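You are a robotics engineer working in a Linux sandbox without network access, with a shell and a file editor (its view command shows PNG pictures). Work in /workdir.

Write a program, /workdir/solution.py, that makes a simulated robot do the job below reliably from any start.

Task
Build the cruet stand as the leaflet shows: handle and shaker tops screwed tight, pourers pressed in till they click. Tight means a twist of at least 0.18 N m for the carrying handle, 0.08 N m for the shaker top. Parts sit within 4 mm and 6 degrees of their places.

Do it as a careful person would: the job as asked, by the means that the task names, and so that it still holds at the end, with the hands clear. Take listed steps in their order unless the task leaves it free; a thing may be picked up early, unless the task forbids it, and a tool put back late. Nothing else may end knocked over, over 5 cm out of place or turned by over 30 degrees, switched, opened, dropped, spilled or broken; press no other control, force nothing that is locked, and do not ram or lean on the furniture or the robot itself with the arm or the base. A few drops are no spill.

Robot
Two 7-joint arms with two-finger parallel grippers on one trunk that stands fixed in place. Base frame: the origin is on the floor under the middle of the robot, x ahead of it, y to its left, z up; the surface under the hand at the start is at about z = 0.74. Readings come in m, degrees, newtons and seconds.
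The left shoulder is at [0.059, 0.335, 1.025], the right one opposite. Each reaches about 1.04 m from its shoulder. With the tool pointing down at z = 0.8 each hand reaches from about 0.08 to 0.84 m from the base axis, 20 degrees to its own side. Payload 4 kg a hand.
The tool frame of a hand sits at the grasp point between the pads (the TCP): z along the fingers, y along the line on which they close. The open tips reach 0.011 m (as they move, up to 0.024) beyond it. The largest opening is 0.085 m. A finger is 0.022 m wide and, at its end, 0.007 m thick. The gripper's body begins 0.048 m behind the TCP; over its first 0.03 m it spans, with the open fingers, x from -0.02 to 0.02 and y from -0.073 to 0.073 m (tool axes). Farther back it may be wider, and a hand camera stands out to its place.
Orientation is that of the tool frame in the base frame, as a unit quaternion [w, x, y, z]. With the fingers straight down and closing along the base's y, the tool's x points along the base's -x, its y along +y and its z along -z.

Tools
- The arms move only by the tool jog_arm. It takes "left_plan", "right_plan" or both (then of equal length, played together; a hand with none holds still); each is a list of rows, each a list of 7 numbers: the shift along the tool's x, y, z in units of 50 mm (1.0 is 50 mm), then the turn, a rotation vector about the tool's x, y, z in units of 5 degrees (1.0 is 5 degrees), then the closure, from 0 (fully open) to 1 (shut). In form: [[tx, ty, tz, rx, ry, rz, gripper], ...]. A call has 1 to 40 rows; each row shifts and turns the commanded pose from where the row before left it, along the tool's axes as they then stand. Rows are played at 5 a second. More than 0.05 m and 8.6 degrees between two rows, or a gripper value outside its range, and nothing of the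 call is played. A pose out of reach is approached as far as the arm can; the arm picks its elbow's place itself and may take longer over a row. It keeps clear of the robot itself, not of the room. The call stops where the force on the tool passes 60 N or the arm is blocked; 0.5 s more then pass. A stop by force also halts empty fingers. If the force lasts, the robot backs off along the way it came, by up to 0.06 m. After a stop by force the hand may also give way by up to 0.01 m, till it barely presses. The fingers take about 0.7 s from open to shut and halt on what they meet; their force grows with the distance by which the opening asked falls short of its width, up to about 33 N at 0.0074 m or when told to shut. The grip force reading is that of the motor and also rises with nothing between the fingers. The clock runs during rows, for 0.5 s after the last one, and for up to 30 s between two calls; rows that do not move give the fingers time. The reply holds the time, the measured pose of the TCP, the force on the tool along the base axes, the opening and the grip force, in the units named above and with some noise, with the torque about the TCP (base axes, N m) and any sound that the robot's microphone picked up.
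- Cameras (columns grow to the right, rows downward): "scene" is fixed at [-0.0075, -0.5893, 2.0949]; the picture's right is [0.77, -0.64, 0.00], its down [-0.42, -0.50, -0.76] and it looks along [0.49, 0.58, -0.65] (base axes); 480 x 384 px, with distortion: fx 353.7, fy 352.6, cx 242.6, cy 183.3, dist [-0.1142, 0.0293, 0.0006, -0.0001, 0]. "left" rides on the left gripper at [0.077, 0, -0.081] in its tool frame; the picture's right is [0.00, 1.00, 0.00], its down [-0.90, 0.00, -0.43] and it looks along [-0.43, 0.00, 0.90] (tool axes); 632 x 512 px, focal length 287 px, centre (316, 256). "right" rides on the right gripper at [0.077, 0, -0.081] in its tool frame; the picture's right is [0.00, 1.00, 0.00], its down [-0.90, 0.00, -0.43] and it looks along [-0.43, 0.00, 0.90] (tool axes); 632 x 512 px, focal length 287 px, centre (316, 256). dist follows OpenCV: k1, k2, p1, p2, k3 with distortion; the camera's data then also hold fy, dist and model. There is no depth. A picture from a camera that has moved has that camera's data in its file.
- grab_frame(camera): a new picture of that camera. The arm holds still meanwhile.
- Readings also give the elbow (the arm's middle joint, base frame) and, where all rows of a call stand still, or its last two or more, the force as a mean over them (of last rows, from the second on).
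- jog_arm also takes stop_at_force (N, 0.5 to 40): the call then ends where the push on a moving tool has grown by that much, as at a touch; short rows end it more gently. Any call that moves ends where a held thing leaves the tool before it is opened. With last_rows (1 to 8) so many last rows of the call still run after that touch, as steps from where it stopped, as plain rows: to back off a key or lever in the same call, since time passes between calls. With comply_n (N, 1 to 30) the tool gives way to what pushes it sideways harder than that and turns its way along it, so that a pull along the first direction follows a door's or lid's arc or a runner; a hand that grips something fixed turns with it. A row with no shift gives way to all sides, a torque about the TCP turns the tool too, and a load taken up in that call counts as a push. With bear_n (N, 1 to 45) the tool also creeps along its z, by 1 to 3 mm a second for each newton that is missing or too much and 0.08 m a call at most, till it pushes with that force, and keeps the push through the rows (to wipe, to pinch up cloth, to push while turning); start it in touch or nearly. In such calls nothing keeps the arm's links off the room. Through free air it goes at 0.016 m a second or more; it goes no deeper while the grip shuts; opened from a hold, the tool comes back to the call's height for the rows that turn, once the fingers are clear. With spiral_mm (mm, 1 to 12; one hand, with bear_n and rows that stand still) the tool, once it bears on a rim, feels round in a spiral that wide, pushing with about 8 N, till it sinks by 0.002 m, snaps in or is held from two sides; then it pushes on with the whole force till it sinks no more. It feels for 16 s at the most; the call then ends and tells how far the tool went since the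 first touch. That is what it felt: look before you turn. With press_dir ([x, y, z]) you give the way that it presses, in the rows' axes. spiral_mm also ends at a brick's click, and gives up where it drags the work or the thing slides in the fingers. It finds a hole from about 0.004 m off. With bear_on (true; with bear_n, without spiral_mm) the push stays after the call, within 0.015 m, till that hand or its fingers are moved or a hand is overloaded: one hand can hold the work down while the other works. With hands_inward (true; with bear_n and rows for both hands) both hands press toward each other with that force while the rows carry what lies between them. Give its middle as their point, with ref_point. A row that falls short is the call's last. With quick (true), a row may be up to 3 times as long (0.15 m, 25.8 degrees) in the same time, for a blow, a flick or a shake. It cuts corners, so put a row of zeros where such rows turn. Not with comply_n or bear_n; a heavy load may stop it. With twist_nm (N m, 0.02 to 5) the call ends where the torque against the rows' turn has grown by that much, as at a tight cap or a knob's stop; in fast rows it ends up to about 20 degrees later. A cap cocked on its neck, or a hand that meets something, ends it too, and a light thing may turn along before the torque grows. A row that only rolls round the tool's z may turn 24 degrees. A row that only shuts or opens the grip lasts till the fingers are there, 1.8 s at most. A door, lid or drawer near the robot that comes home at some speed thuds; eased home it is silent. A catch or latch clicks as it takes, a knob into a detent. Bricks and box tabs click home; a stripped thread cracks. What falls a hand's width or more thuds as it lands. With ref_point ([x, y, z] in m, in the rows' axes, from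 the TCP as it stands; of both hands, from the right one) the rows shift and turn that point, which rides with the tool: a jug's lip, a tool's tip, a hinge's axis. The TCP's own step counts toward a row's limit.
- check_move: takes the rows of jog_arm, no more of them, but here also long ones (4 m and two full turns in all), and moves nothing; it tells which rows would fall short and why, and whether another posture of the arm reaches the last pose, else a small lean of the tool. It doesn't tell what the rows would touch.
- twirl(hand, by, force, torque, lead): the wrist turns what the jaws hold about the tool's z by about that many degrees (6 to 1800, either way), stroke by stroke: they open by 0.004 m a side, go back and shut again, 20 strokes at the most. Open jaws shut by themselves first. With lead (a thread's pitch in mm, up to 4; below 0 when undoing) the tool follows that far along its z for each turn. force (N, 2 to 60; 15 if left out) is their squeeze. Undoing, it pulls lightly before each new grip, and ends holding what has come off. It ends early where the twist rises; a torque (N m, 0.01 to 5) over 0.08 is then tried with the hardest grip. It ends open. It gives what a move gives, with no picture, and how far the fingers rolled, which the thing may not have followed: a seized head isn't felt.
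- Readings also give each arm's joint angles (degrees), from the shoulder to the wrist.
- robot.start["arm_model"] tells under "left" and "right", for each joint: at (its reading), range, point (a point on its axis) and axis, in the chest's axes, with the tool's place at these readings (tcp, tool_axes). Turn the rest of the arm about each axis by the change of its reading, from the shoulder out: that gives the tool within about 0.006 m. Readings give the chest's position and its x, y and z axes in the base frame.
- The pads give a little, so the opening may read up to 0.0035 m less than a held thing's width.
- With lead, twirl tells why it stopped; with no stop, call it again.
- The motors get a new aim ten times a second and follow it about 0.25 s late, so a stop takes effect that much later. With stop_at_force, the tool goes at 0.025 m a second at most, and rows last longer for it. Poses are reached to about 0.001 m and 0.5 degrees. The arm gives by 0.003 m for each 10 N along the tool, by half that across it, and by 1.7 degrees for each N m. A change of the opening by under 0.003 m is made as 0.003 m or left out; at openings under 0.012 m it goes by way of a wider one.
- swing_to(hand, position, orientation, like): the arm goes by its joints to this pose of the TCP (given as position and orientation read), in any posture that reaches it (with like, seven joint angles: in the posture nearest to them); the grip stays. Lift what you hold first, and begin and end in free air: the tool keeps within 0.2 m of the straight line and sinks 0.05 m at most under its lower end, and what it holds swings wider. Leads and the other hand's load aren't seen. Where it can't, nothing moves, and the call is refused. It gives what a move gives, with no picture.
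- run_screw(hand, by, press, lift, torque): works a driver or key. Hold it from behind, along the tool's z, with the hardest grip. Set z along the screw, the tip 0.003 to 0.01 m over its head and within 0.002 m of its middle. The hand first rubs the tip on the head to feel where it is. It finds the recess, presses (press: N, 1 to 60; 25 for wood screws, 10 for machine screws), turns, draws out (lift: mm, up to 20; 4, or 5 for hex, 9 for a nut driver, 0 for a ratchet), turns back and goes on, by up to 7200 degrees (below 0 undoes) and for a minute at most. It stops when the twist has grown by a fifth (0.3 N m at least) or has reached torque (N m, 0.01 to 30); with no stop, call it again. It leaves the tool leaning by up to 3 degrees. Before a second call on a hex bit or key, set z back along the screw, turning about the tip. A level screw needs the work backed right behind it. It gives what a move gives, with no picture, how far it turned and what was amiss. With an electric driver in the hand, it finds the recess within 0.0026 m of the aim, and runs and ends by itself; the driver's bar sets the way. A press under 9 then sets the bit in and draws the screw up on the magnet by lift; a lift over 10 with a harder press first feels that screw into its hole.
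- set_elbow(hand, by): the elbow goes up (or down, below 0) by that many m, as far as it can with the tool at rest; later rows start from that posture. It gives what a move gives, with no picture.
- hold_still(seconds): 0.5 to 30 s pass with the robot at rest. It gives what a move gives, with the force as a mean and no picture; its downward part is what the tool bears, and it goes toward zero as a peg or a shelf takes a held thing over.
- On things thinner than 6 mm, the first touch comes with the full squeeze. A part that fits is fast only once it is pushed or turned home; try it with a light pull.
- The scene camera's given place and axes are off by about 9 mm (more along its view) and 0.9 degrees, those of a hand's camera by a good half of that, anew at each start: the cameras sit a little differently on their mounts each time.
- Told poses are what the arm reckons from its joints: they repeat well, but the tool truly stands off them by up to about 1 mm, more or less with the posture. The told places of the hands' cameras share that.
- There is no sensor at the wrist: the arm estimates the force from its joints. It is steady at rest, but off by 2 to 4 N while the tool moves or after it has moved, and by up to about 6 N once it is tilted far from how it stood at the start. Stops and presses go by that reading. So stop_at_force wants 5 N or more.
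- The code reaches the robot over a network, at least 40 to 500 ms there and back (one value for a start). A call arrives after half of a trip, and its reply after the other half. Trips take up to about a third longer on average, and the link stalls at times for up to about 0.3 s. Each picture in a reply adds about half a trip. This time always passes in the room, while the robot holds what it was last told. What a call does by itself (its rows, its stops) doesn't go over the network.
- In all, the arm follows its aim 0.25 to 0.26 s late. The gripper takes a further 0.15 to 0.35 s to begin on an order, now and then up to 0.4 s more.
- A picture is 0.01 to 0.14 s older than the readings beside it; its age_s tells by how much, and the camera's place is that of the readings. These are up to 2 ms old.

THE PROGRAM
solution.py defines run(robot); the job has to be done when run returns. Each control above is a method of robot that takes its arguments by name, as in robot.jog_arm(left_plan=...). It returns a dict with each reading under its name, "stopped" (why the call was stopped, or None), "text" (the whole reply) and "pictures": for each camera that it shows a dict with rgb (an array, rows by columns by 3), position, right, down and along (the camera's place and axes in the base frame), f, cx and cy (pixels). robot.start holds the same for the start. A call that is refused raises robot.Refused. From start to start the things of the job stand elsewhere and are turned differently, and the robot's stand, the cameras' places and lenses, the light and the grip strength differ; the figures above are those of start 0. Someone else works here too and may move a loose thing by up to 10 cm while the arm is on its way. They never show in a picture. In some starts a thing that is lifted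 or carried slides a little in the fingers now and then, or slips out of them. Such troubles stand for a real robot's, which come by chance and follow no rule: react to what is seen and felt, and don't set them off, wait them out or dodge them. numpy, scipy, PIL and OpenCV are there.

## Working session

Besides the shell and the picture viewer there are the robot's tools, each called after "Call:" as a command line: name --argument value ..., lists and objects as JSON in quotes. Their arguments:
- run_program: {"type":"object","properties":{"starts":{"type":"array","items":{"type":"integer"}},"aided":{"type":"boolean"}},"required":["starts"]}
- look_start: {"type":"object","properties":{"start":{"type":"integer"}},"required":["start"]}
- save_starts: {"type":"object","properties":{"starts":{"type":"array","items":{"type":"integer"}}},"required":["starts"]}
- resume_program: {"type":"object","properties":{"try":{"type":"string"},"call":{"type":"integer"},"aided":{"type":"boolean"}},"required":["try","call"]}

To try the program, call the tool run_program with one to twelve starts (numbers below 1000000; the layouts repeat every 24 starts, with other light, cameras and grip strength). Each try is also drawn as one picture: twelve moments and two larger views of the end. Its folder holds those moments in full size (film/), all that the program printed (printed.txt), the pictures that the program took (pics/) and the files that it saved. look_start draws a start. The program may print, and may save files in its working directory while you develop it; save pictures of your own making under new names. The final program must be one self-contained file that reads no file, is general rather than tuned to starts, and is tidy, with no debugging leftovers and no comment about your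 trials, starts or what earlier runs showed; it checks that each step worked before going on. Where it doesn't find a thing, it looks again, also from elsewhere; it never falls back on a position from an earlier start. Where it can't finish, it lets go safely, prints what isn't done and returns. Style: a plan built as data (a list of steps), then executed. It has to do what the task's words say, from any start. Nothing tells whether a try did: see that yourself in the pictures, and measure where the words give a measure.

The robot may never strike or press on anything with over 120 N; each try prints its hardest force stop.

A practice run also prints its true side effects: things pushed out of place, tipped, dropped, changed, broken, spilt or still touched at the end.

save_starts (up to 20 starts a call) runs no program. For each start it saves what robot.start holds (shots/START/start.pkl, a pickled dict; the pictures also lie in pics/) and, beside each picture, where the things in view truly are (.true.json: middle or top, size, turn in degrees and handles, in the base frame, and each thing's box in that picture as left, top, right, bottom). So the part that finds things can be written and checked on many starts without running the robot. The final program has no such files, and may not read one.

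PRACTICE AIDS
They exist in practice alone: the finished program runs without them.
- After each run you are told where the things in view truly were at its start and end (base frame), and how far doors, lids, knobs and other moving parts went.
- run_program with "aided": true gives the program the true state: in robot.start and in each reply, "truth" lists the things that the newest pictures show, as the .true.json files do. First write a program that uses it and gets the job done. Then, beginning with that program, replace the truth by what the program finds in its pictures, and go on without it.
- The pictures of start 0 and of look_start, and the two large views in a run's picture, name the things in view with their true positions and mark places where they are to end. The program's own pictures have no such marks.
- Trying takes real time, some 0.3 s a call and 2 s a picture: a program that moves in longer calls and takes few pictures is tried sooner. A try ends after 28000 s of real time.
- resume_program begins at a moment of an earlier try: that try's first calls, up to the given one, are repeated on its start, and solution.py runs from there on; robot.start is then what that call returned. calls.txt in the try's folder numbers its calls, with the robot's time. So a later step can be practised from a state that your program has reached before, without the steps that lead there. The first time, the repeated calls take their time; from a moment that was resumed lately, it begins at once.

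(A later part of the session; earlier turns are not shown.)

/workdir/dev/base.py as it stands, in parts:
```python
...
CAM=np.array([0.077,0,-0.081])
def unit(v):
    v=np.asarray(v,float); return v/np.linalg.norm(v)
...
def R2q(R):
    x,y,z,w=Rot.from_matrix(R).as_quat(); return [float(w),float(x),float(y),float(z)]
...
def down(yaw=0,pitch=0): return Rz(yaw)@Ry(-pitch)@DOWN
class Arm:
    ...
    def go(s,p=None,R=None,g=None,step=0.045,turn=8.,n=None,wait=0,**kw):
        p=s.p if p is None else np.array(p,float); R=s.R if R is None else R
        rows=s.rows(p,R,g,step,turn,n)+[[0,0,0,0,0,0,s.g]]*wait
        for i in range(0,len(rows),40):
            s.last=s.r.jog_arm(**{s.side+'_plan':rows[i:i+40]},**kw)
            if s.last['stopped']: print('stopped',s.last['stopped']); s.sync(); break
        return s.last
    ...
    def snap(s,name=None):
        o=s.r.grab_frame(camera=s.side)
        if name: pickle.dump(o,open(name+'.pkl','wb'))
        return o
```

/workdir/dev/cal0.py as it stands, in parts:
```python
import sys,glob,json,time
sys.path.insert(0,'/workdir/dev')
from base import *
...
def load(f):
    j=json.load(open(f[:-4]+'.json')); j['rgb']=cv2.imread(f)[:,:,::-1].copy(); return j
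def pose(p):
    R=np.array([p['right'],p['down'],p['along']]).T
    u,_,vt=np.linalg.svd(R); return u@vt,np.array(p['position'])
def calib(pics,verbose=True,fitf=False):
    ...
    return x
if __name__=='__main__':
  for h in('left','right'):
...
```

```bash
cd /workdir; cat > dev/kin.py <<'E'
class Kin:
    def __init__(self, start, side):
        m = start["arm_model"][side]
        self.zero = np.radians(m["at"])
        self.low, self.high = np.radians(m["range"]).T
        chest, axes = np.array(start["chest position"]), np.array(start["chest axes"]).T
        self.points = np.array(m["point"]) @ axes.T + chest
        self.axes = np.array([unit(axes @ a) for a in m["axis"]])
        self.tcp = axes @ m["tcp"] + chest
        self.tool = Rot.from_matrix(axes @ np.array(m["tool_axes"]).T).as_matrix()
        self.skews = [np.cross(np.eye(3), a) for a in self.axes]
        self.home = self.zero.copy()
    def forward(self, q):
        R, t = np.eye(3), np.zeros(3)
        points, axes = np.empty((7, 3)), np.empty((7, 3))
        for i, (K, angle) in enumerate(zip(self.skews, q - self.zero)):
            points[i], axes[i] = R @ self.points[i] + t, R @ self.axes[i]
            R = R @ (np.eye(3) + np.sin(angle) * K + (1 - np.cos(angle)) * K @ K)
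            t = points[i] - R @ self.points[i]
        return R @ self.tcp + t, R @ self.tool, points, axes
    def solve(self, p, R, q, pull=0.3, rounds=60):
        q = q.copy()
        for k in range(rounds):
            here, turn, points, axes = self.forward(q)
            err = np.r_[p - here, 0.3 * cv2.Rodrigues(R @ turn.T)[0].ravel()]
            J = np.vstack([np.cross(axes, here - points).T, 0.3 * axes.T])
            inv = J.T @ np.linalg.inv(J @ J.T + 2e-4 * np.eye(6))
            soft = np.clip(q, self.low + 0.5, self.high - 0.5) - q
            wish = 2*soft - np.array([0, 0, 0.5, 0, 0.2, 0, 0]) * q
            step = inv @ err + pull * (k < rounds - 10) * (wish - inv @ (J @ wish))
            q = np.clip(q + step / max(1, np.abs(step).max() / 0.4), self.low, self.high)
            if np.abs(step).max() < 1e-3: break
        return q, np.linalg.norm(err)
    def posture(self, p, R):
        best=None
        for roll in (-2.1,0,2.1):
            seed=self.zero.copy(); seed[[2,4]]=0; seed[6]=roll
            d=p-self.points[1]; seed[0]=np.arctan2(d[1],d[0])*self.axes[0][2]*self.flip()
            q,e=self.solve(p,R,seed)
            m=np.minimum(q-self.low,self.high-q).min()
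            if e<1e-3 and (best is None or m>best[0]): best=(m,q)
        return best and best[1]
    def flip(self): return 1
class Hand(Arm):
    def __init__(s,robot,side):
        super().__init__(robot,side); s.k=Kin(robot.start,side)
    def swing(s,p,R):
        p=np.array(p,float)
        q=s.k.posture(p,R)
        if q is None: print('no ik',p); return None
        t=s.last['time_s']
        try: s.last=s.r.swing_to(hand=s.side,position=[float(x) for x in p],orientation=R2q(R),like=[float(x) for x in np.degrees(q)])
        except s.r.Refused as e: print('refused',e); return None
        s.p=p;s.R=R
        print(s.side,'swing',p,np.degrees(q).round(),s.last[s.side+'_joint angles'],np.array(s.last[s.side+'_position'])-p,s.last['stopped'],round(s.last['time_s']-t,1))
        return s.last
    def look(s,target,dist,yaw,elev):
        R=down(yaw,elev-25.5)
        c=np.array(target)-R@np.array([-0.43,0,0.903])*dist
        if s.swing(c-R@CAM,R): return s.snap()
E
cat dev/base.py dev/kin.py > /tmp/k.py; cat >> /tmp/k.py <<'E'
import time
for s in range(0,24,3):
  st=pickle.load(open(f'/workdir/shots/{s}/start.pkl','rb'))
  print(st['left_joint angles'],st['right_joint angles'])
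for side in('left','right'):
    k=Kin(st,side)
    for yaw in range(0,360,45):
        t=time.time();q=k.posture(np.array([.42,0,.85]),down(yaw));print(side,yaw,None if q is None else np.degrees(q).round(),round(time.time()-t,3))
E
python3 /tmp/k.py
```

```text
[-12.5, 28.2, -41.1, 88.2, 18.9, 71.0, 148.3] [-26.9, 31.6, -65.7, 82.8, 28.8, 83.7, 141.4]
[-6.9, 25.7, -36.0, 79.5, 14.9, 79.6, 151.0] [-13.8, 32.2, -50.7, 83.2, 25.1, 76.4, 141.5]
[19.8, 23.6, -20.3, 76.1, 8.0, 81.8, 140.4] [-33.6, 38.3, -62.6, 80.6, 33.9, 81.2, 151.2]
[7.7, 19.5, -30.2, 77.5, 9.7, 85.4, 142.8] [38.2, 29.1, 69.9, 87.1, -27.4, 82.9, -147.2]
[0.4, 33.3, -37.1, 78.1, 20.1, 75.1, 142.1] [-37.1, 39.4, -66.4, 83.3, 36.2, 80.6, 149.9]
[8.6, 17.3, -24.4, 84.7, 7.2, 79.4, 146.7] [-22.0, 33.5, -53.5, 80.7, 26.8, 79.1, 148.1]
[-11.8, 30.9, -45.6, 85.1, 22.5, 73.4, 143.8] [-4.8, 31.8, -42.1, 78.3, 21.2, 77.8, 142.7]
[12.4, 21.5, -27.7, 74.5, 9.8, 86.2, 141.0] [-26.7, 30.1, -61.5, 86.2, 26.8, 79.5, 143.5]
left 0 [ 42.  36.  -1.  94.   1.  49. 137.] 0.033
left 45 [42. 36. -1. 94.  1. 49. 92.] 0.025
left 90 [42. 36. -1. 94.  1. 49. 47.] 0.023
left 135 [42. 36. -1. 94.  1. 49.  2.] 0.019
left 180 [ 42.  36.  -1.  94.   1.  49. -43.] 0.022
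left 225 [ 42.  36.  -1.  94.   1.  49. -88.] 0.025
left 270 [  43.   36.    1.   94.   -1.   49. -132.] 0.025
left 315 [  60.   38.   27.   95.  -21.   52. -159.] 0.014
right 0 [ 42.  36.  -1.  94.   1.  50. 137.] 0.029
right 45 [  60.   38.   27.   95.  -21.   52. -159.] 0.013
right 90 [  43.   36.    1.   94.   -1.   50. -132.] 0.022
right 135 [ 42.  36.  -1.  94.   1.  50. -88.] 0.027
right 180 [ 42.  36.  -1.  94.   1.  50. -43.] 0.024
right 225 [42. 36. -1. 94.  1. 50.  2.] 0.019
right 270 [42. 36. -1. 94.  1. 50. 47.] 0.024
right 315 [42. 36. -1. 94.  1. 50. 92.] 0.024
```

```bash
cd /workdir; cat > dev/t3.py <<'E'
def run(robot):
    L=Hand(robot,'left');R=Hand(robot,'right')
    T={}
    for t in robot.start['truth']: T.setdefault(t['name'],[]).append(t)
    R.swing([0.35,-0.45,1.05],down(-45))
    for yaw,el in((0,5),(60,40),(130,35),(200,35),(270,35)):
        L.look([0.42,0.08,0.74],0.27,yaw,el)
    s=np.array(T['cruet stand'][0]['centre'])
    L.swing([0.5,0.1,1.0],down(0))
    for yaw,el,d in((0,0,.2),(0,45,.2),(0,68,.22),(50,55,.22)):
        L.look(s,d,yaw,el)
    L.swing([0.5,0.15,1.0],down(0))
    s=np.array(T['holed rail'][0]['centre'])
    for yaw,el,d in((0,0,.22),(0,45,.22),(0,70,.25),(270,70,.25),(270,35,.22)):
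        L.look(s,d,yaw,el)
    L.swing([0.55,0.3,1.0],down(270))
    L.look([0.7,0.27,0.80],0.19,280,70)
    L.look([0.7,0.28,0.78],0.16,280,50)
    L.swing([0.55,0.3,1.05],down(270))
    L.swing([0.35,0.45,1.05],down(45))
    for yaw,el in((0,5),(-60,40),(-130,35),(-200,35),(-270,35)):
        R.look([0.40,0.0,0.74],0.27,yaw,el)
    R.swing([0.5,-0.15,1.05],down(0))
    for n,yaw,el,d in (('white salt shaker',0,68,.16),('white salt shaker',0,25,.16),('shaker top',0,60,.19),('blue toothpick pot',0,50,.19),('brown vinegar cruet',-40,50,.2),('brown vinegar cruet',-20,20,.2)):
        R.look(T[n][0]['centre'],d,yaw,el)
    R.swing([0.5,-0.15,1.05],down(0))
    R.swing([0.45,-0.05,0.95],down(-90))
    L.swing([0.45,0.17,1.06],down(270,64.5)); L.snap()
    R.swing([0.45,-0.05,0.95],down(0)); L.snap()
    R.go(g=0.65,wait=4); L.snap()
    R.go(R=down(-90)); L.snap(); R.snap()
    R.go(g=1,wait=4); print(R.last['text']); L.snap(); R.snap()
E
cat dev/base.py dev/kin.py dev/t3.py > solution.py
```

```text
(no output)
```

Call:
run_program --starts '[23]' --aided true

```text
start 23: the program ran to its end; ended at 203 s after 69 calls; force stops 0; side effects: none; picture: runs/006_start23/film.png
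truly, at the start (base frame, m): cruet stand middle [0.675, 0.067, 0.774], turned 180.0 degrees; holed rail middle [0.595, 0.28, 0.774], turned -90.0 degrees; green oil cruet middle [0.844, -0.266, 0.762], turned 93.0 degrees; brown vinegar cruet middle [0.763, -0.169, 0.806], turned -40.0 degrees; white salt shaker middle [0.552, -0.178, 0.783], turned 68.0 degrees; black pepper shaker middle [0.687, -0.143, 0.783], turned -136.0 degrees; blue toothpick pot middle [0.65, -0.2, 0.783], turned -90.0 degrees; carrying handle middle [0.705, 0.22, 0.821], turned -90.0 degrees; pourer middle [0.73, 0.165, 0.75], turned 66.0 degrees; pourer middle [0.705, 0.28, 0.772], turned -90.0 degrees; shaker top middle [0.604, -0.188, 0.758], turned -18.0 degrees; shaker top middle [0.575, -0.24, 0.758], turned -90.0 degrees; white cruet board middle [0.65, -0.2, 0.745], turned -90.0 degrees; red drying board middle [0.65, 0.28, 0.756], turned -90.0 degrees
truly, at the end (base frame, m): cruet stand middle [0.675, 0.067, 0.774], turned 180.0 degrees; holed rail middle [0.595, 0.28, 0.774], turned -90.0 degrees; green oil cruet middle [0.844, -0.266, 0.762], turned 93.0 degrees; brown vinegar cruet middle [0.763, -0.169, 0.806], turned -40.0 degrees; white salt shaker middle [0.561, -0.129, 0.766], turned -10.0 degrees; black pepper shaker middle [0.687, -0.143, 0.783], turned -136.0 degrees; blue toothpick pot middle [0.65, -0.2, 0.783], turned -90.0 degrees; carrying handle middle [0.705, 0.22, 0.821], turned -90.0 degrees; shaker top middle [0.604, -0.188, 0.758], turned -18.0 degrees; shaker top middle [0.575, -0.24, 0.758], turned -90.0 degrees; white cruet board middle [0.65, -0.2, 0.745], turned -90.0 degrees; red drying board middle [0.65, 0.28, 0.756], turned -90.0 degrees
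truly, parts that move: cake box back wall turns from 90 (shut) to 0 (open) degrees: -0 at the start, -0 to -0 on the way, -0 at the end; cake box left lid wing turns from 90 (shut) to 0 (open) degrees: 0 at the start, 0 to 0 on the way, 0 at the end; cake box lid turns from 90 (shut) to 0 (open) degrees: 0 at the start, 0 to 0 on the way, 0 at the end
-11.   43. -115.] [31.8, 23.7, -0.4, 108.3, -11.3, 43.6, -114.0] [0.0004 0.     0.0005] None 4.3
right swing [ 0.5  -0.15  1.05] [ 15.  24. -11.  76.   4.  81. 154.] [13.0, 24.2, -14.3, 75.7, 5.8, 81.0, 152.9] [0.0005 0.0002 0.0001] None 14.5
right swing [ 0.5152 -0.178   0.8353] [ 16.  37. -22. 135. 130.  43.  24.] [14.9, 36.6, -22.4, 135.3, 129.9, 43.7, 24.3] [0.0006 0.     0.0003] None 8.2
right swing [ 0.5608 -0.178   0.8464] [  8.  42. -15.  86.  12.  55. 154.] [6.5, 42.1, -17.3, 85.7, 14.0, 54.7, 152.0] [ 0.0003 -0.0003  0.0003] None 7.6
right swing [ 0.5488 -0.188   0.83  ] [ 11.  35. -18. 125. 116.  26.  46.] [10.2, 34.8, -19.1, 124.8, 115.1, 26.1, 46.4] [-0.0001 -0.0001  0.0004] None 6.6
right swing [ 0.6082 -0.2     0.8635] [ 19.  33.   2. 105.  17.  19. 148.] [18.0, 32.8, 1.7, 104.9, 17.4, 19.5, 148.1] [ 0.0005 -0.0001  0.0007] None 6.4
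right swing [ 0.7251 -0.1372  0.8929] [ 29.  53.   7.  57.  19.  61. 107.] [28.2, 52.6, 5.6, 57.3, 20.4, 61.2, 106.4] [-0.0003  0.0003 -0.0007] None 3.2
no ik [ 0.7636 -0.1692  0.906 ]
right swing [ 0.5  -0.15  1.05] [ 15.  24. -11.  76.   4.  81. 154.] [13.8, 23.9, -13.3, 76.1, 5.6, 80.6, 153.0] [-0.0003  0.0002 -0.0003] None 3.5
right swing [ 0.45 -0.05  0.95] [35. 28. -1. 88.  0. 64. 54.] [34.8, 28.1, -1.0, 87.6, 0.4, 64.5, 54.5] [0.0001 0.0001 0.0001] None 5.9
left swing [0.45 0.17 1.06] [-21.  25.  -5. 108. -59.  83. -46.] [-19.9, 25.1, -3.8, 107.8, -59.2, 83.1, -45.3] [-0.0001 -0.0001 -0.0004] None 87.8
right swing [ 0.45 -0.05  0.95] [ 35.  28.  -1.  88.   0.  64. 144.] [34.6, 27.9, -1.4, 88.0, 0.7, 64.0, 143.7] [-0.0001  0.      0.    ] None 16.8
time_s: 202.5
left_position: [0.4498, 0.1699, 1.0597]
left_orientation: [0.378, 0.599, 0.597, -0.377]
left_force: [-2.2, -1.8, -2.7]
left_mean force: [-2.22, -1.93, -2.65]
left_wrist_torque: [-0.2, -0.2, 0.23]
left_grip_width: 0.0851
left_grasp_force: 0.0
left_joint angles: [-19.9, 25.1, -3.8, 107.9, -59.2, 83.1, -45.3]
left_elbow: [0.2249, 0.3958, 1.4061]
right_position: [0.4502, -0.0501, 0.9499]
right_orientation: [-0.001, 0.708, 0.707, 0.0]
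right_force: [-0.5, -1.8, -0.2]
right_mean force: [-0.46, -1.68, -0.2]
right_wrist_torque: [0.4, -0.12, 0.09]
right_grip_width: 0.0
right_grasp_force: 28.1
right_joint angles: [47.7, 28.4, 18.9, 88.4, -9.9, 64.9, 63.2]
right_elbow: [0.2, -0.1839, 1.3939]
right joints allow a turn about the tool's z of: [280.0, -170.0]
chest position: [-0.0001, -0.0002, 1.0249]
chest axes: [[1.0, 0.0, 0.0], [0.0, 1.0, 0.0], [0.0, 0.0, 1.0]]
```

```bash
cd /workdir; cut -c1-170 runs/006_start23/printed.txt | head -22; cat > dev/sheet.py <<'E'
import cv2,glob,numpy as np,sys
def sheet(fs,out,cols=5,k=.6,crop=None):
    ims=[cv2.imread(f) for f in fs]
    if crop: ims=[i[crop[1]:crop[3],crop[0]:crop[2]] for i in ims]
    ims=[cv2.resize(i,None,fx=k,fy=k,interpolation=cv2.INTER_AREA if k<1 else cv2.INTER_CUBIC) for i in ims]
    h=max(i.shape[0] for i in ims);w=max(i.shape[1] for i in ims)
    ims=[cv2.copyMakeBorder(i,0,h-i.shape[0],0,w-i.shape[1],0) for i in ims]
    for i,f in zip(ims,fs): cv2.putText(i,f.split('/')[-1][:-4],(5,16),0,.5,(0,255,255),1,cv2.LINE_AA)
    while len(ims)%cols: ims.append(ims[0]*0)
    cv2.imwrite(out,np.vstack([np.hstack(ims[i:i+cols]) for i in range(0,len(ims),cols)]))
if __name__=='__main__':
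    d=glob.glob(f'/workdir/runs/{sys.argv[1]}_*')[0]
    fs=[f for f in sorted(glob.glob(d+'/pics/*.png')) if '/000_' not in f]
    a,b=int(sys.argv[2]),int(sys.argv[3])
    print(len(fs))
    sheet(fs[a:b],'/workdir/v/b.png',int(sys.argv[4]) if len(sys.argv)>4 else 5,float(sys.argv[5]) if len(sys.argv)>5 else .6, tuple(map(int,sys.argv[6].split(','))) if len(sys.argv)>6 else None)
E
python3 dev/sheet.py 006 5 40 6 0.5
```

```text
right swing [ 0.35 -0.45  1.05] [-25.   2.  -2. 104.   0.  74. 158.] [-28.6, 2.0, -6.1, 103.9, 0.3, 74.4, 157.4] [ 0.0003 -0.0003  0.    ] None 2.8
left swing [0.4404 0.08   0.9062] [ 21.  41. -11.  78.  -3.  80. 151.] [20.3, 41.4, -12.1, 77.4, -2.3, 79.9, 150.0] [ 0.     -0.0005 -0.0002] None 4.8
left swing [0.3807 0.0119 0.8878] [55. 33.  3. 95. 14. 59. 59.] [56.0, 32.6, 3.6, 95.0, 13.3, 58.7, 59.8] [-0.0004 -0.     -0.0001] None 5.6
left swing [0.4621 0.0299 0.8941] [38. 40.  1. 77.  1. 72. 12.] [38.2, 40.5, 0.6, 77.0, 1.8, 71.9, 11.8] [0.     0.0003 0.0003] None 3.6
left swing [0.4815 0.1024 0.8941] [ 23.  36.  -2.  86.  -6.  65. -42.] [23.2, 35.9, -1.3, 86.1, -6.5, 64.8, -41.4] [-0.0001 -0.0001  0.0003] None 3.8
left swing [0.42   0.1454 0.8941] [  18.   22.   -3.  112.  -12.   44. -102.] [20.2, 21.8, 0.0, 111.6, -12.8, 44.1, -101.1] [-0.     -0.0004  0.0001] None 4.1
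left swing [0.5 0.1 1. ] [ 24.  28.  -6.  79.   3.  74. 150.] [22.0, 27.9, -8.8, 78.6, 4.2, 73.6, 148.9] [ 0.0003 -0.0003  0.0004] None 13.8
no ik [0.7098 0.067  0.8678]
left swing [0.6333 0.067  0.8649] [ 31.  42.   3.  83.  11.  38. 143.] [29.6, 42.0, 0.9, 83.0, 14.0, 38.7, 141.1] [-0.0003 -0.0004 -0.0003] None 2.7
left swing [0.5825 0.067  0.8489] [ 39.  38.  -1. 113. 104.  27.  43.] [37.8, 38.6, -3.0, 113.7, 105.4, 28.4, 42.3] [-0.0001 -0.0003 -0.0003] None 6.0
left swing [0.6279 0.0109 0.8677] [46. 56.  9. 56. 24. 70. 80.] [46.3, 56.4, 8.8, 56.3, 23.7, 70.0, 79.9] [ 0.0004  0.0001 -0.    ] None 5.3
left swing [0.5  0.15 1.  ] [ 15.  25. -11.  83.   5.  72. 154.] [14.1, 25.5, -12.4, 82.9, 5.7, 72.3, 153.0] [-0.0004 -0.0002  0.0005] None 4.8
left swing [0.6298 0.28   0.8878] [  1.  69. -17.  25.  12. 113. 172.] [1.5, 68.7, -13.7, 24.1, 9.6, 112.9, 172.4] [0.0005 0.0003 0.0008] None 3.5
left swing [0.5391 0.28   0.879 ] [ -3.  25. -14. 114.  23.  23. 152.] [-4.2, 25.3, -15.5, 114.5, 24.4, 23.4, 150.3] [-0.0004  0.0001  0.0005] None 5.7
no ik [0.4718 0.28   0.8559]
left swing [0.595  0.4032 0.8559] [-33.  57. -10.  68. -31.  79. -51.] [-32.8, 57.1, -8.8, 68.2, -32.0, 79.5, -50.3] [ 0.     -0.0004 -0.0002] None 11.3
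left swing [0.595  0.3168 0.8871] [ -6.  39.  -3.  81.  -9.  60. -82.] [-5.3, 39.1, -2.2, 81.1, -9.0, 60.7, -82.1] [ 0.0003 -0.0004  0.0008] None 2.7
left swing [0.55 0.3  1.  ] [  3.  27.  -1.  80.   0.  73. -94.] [4.6, 26.7, 2.0, 80.0, -1.0, 73.3, -92.6] [ 0.     -0.0004  0.0011] None 1.7
left swing [0.6884 0.3358 0.8613] [-26.  60. -13.  62. -35.  71. -66.] [-25.8, 59.8, -12.1, 61.5, -35.6, 71.4, -65.8] [-0.0001  0.0003 -0.0003] None 2.7
left swing [0.6967 0.2986 0.8412] [-13.  55.  -8.  63. -20.  63. -83.] [-12.8, 55.1, -8.6, 62.9, -19.8, 62.7, -82.8] [-0.0001  0.0001 -0.0003] None 2.0
left swing [0.55 0.3  1.05] [  3.  25.  -0.  73.   0.  82. -94.] [3.4, 25.3, 0.2, 73.1, -0.1, 81.7, -93.0] [-0.0002  0.0002  0.0001] None 2.6
left swing [0.35 0.45 1.05] [-25.   2.  -2. 104.   0.  74. 158.] [-26.7, 1.7, -4.0, 104.1, -0.1, 74.2, 157.7] [0.0003 0.     0.0003] None 13.5
31
```

View /workdir/v/b.png

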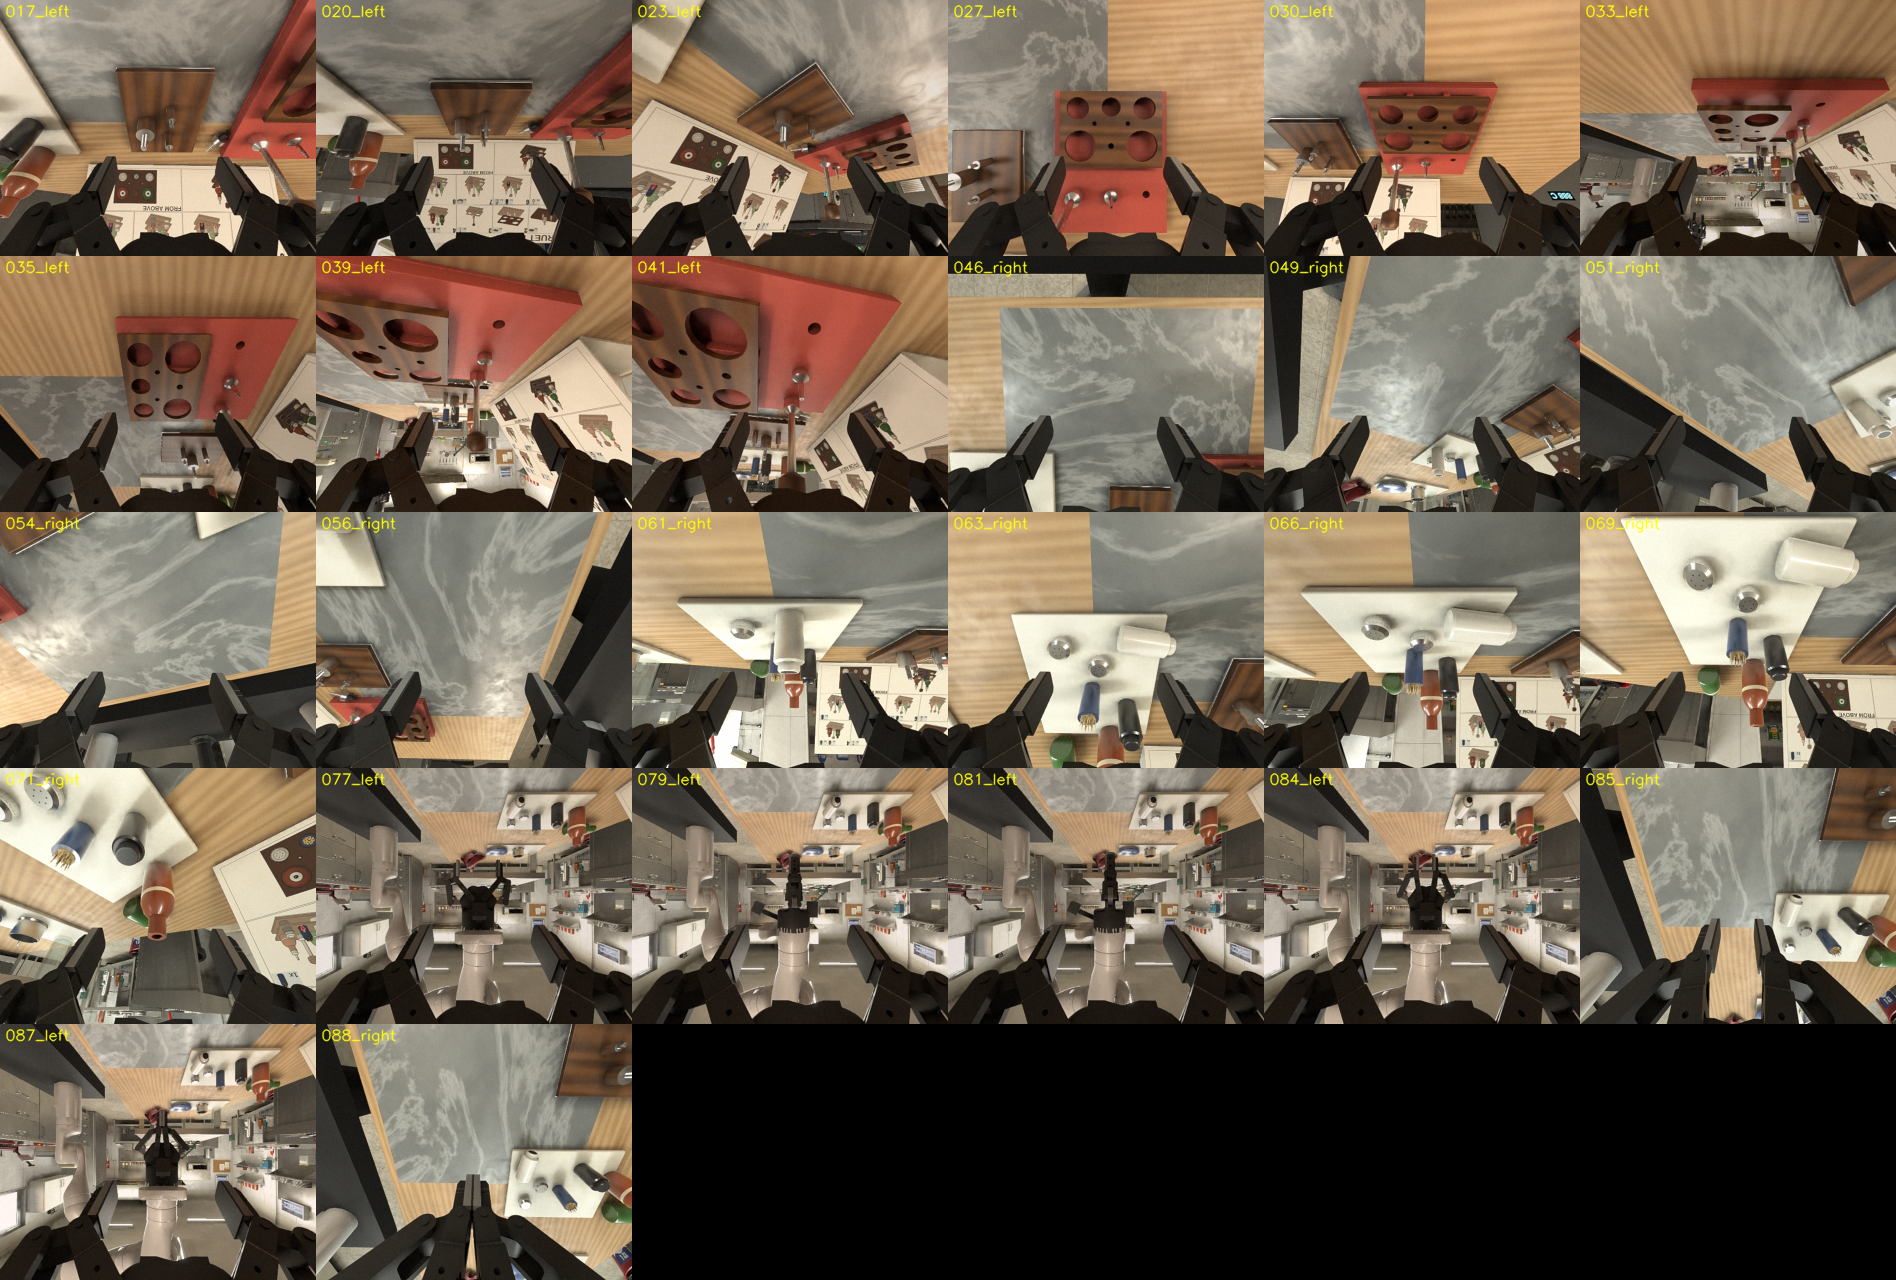

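```bash
cd /workdir; cat > dev/meas.py <<'E'
import sys; sys.path.insert(0,'/workdir/dev')
from cal0 import *
def views(run,hand,sel=None):
    fs=sorted(glob.glob(f'/workdir/runs/{run}_*/pics/*{hand}.png'))[1:]
    pics=[load(f) for f in fs]
    x=calib(pics[:sel])
    out={}
    for f,p in zip(fs,pics):
        R,C=pose(p); p['R']=R@Rot.from_rotvec(x[:3]).as_matrix(); p['C']=C+R@x[3:6]
        out[int(f.split('/')[-1][:3])]=p
    return out
def proj(p,X):
    c=(X-p['C'])@p['R']; return c[...,:2]/c[...,2:]*p['f']+[p['cx']-.5,p['cy']-.5]
def rect(p,o,ex,ey,x0,x1,y0,y1,k=5,grid=10,gain=1):
    xs=np.arange(x0,x1,1/k);ys=np.arange(y1,y0,-1/k)
    X=np.array(o)+xs[None,:,None]*1e-3*np.array(ex)+ys[:,None,None]*1e-3*np.array(ey)
    uv=proj(p,X).astype(np.float32)
    im=cv2.remap(p['rgb'],uv[...,0],uv[...,1],cv2.INTER_CUBIC)[:,:,::-1].copy()
    im=(255*(im/255.)**(1/gain)).astype(np.uint8)
    ov=im.copy()
    for x in range(int(np.ceil(x0/grid))*grid,x1,grid):
        u=int(round((x-x0)*k));cv2.line(ov,(u,0),(u,len(ys)),(0,255,0),1);cv2.putText(im,str(x),(u-8,12),0,.35,(0,255,255),1)
    for y in range(int(np.ceil(y0/grid))*grid,y1,grid):
        v=int(round((y1-y)*k));cv2.line(ov,(0,v),(len(xs),v),(0,255,0),1);cv2.putText(im,str(y),(0,v+3),0,.35,(0,255,255),1)
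    return cv2.addWeighted(im,.75,ov,.25,0)
def hcat(ims):
    h=max(i.shape[0] for i in ims); return np.hstack([cv2.copyMakeBorder(i,0,h-i.shape[0],0,4,0) for i in ims])
def vcat(ims):
    w=max(i.shape[1] for i in ims); return np.vstack([cv2.copyMakeBorder(i,0,4,0,w-i.shape[1],0) for i in ims])
E
cat > /tmp/m.py <<'E'
import sys; sys.path.insert(0,'/workdir/dev')
from meas import *
L=views('006','left',14);R=views('006','right',11)
pickle.dump((L,R),open('/tmp/v006.pkl','wb'))
a=rect(L[27],[.595,.28,.778],[0,-1,0],[1,0,0],-90,90,-70,70,k=5.5)
b=rect(L[30],[.595,.28,.778],[0,-1,0],[1,0,0],-90,90,-80,70,k=5)
c=rect(L[84],[.45,-.05,.95],[1,0,0],[0,0,1],-90,90,-30,200,k=3,gain=2)
d=rect(L[81],[.45,-.05,.95],[1,0,0],[0,0,1],-120,60,-30,200,k=3,gain=2)
e=rect(L[77],[.45,-.05,.95],[1,0,0],[0,0,1],-90,90,-30,200,k=3,gain=2)
cv2.imwrite('/workdir/v/b.png',vcat([hcat([a,b]),hcat([c,d,e])]))
E
python3 /tmp/m.py
```

```text
1710 958 rot [ 0.5464 -0.0728 -0.2208] t [-7.6819 -0.3192 -7.66  ] med 0.22090046059426938 z [0.7409 0.7417 0.7421]
1338 796 rot [-0.0914 -0.8623 -0.4093] t [ 2.3119 -3.5241  0.8476] med 0.23808374235288304 z [0.7384 0.7396 0.74  ]
```

View /workdir/v/b.png

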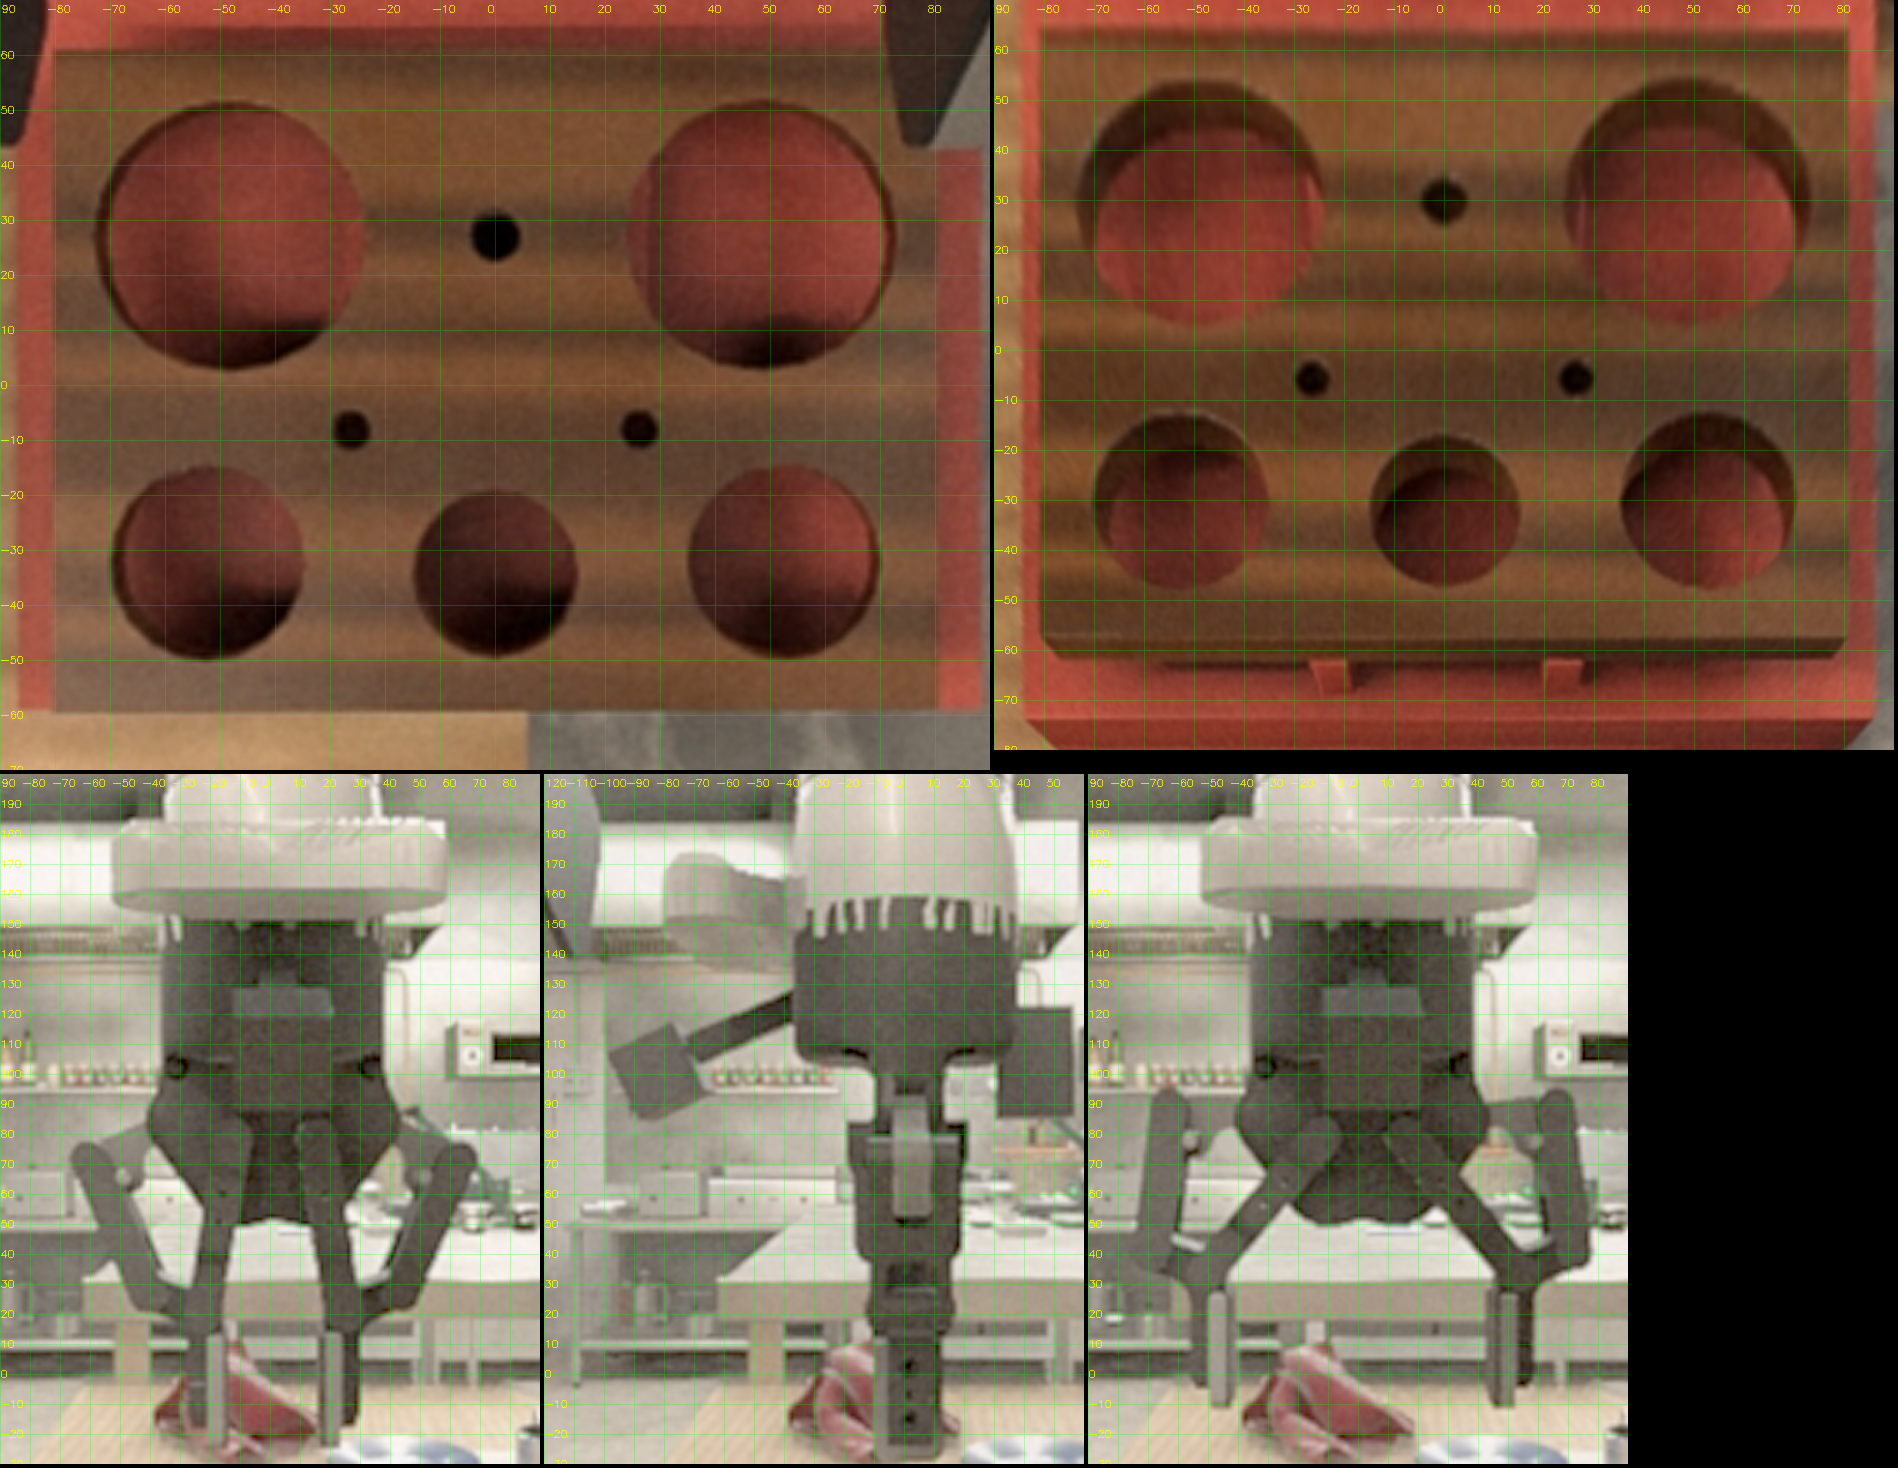

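```bash
cd /workdir; cat > /tmp/m.py <<'E'
import sys; sys.path.insert(0,'/workdir/dev')
from meas import *
L,R=pickle.load(open('/tmp/v006.pkl','rb'))
def side(p,c,z0,z1,w=30,k=6,gain=1.2):
    d=np.array(c)-p['C'];d[2]=0;d=unit(d);ex=np.cross(d,[0,0,1])
    return rect(p,c,ex,[0,0,1],-w,w,z0,z1,k=k,gain=gain)
A=[side(L[39],[.705,.22,.758+.002],-15,140,22),side(L[39],[.705,.28,.746+.002],-5,65,20,k=12),side(L[20],[.675,.041,.742],0,80,22,k=10),side(L[20],[.649,.076,.742],0,80,15,k=10),side(R[61],[.552,-.178,.75],-10,80,22,k=10),side(R[71],[.763,-.169,.75],-20,125,30)]
B=[side(R[66],[.575,-.24,.75],-12,30,20,k=12),side(R[66],[.65,-.2,.75],-12,80,20,k=6),side(R[66],[.763,-.169,.75],0,125,30,k=4),rect(R[69],[.561,-.129,.766],[0,1,0],[-1,0,0],-45,45,-25,25,k=9)]
cv2.imwrite('/workdir/v/b.png',vcat([hcat(A),hcat(B)]))
E
python3 /tmp/m.py
```

```text
(no output)
```

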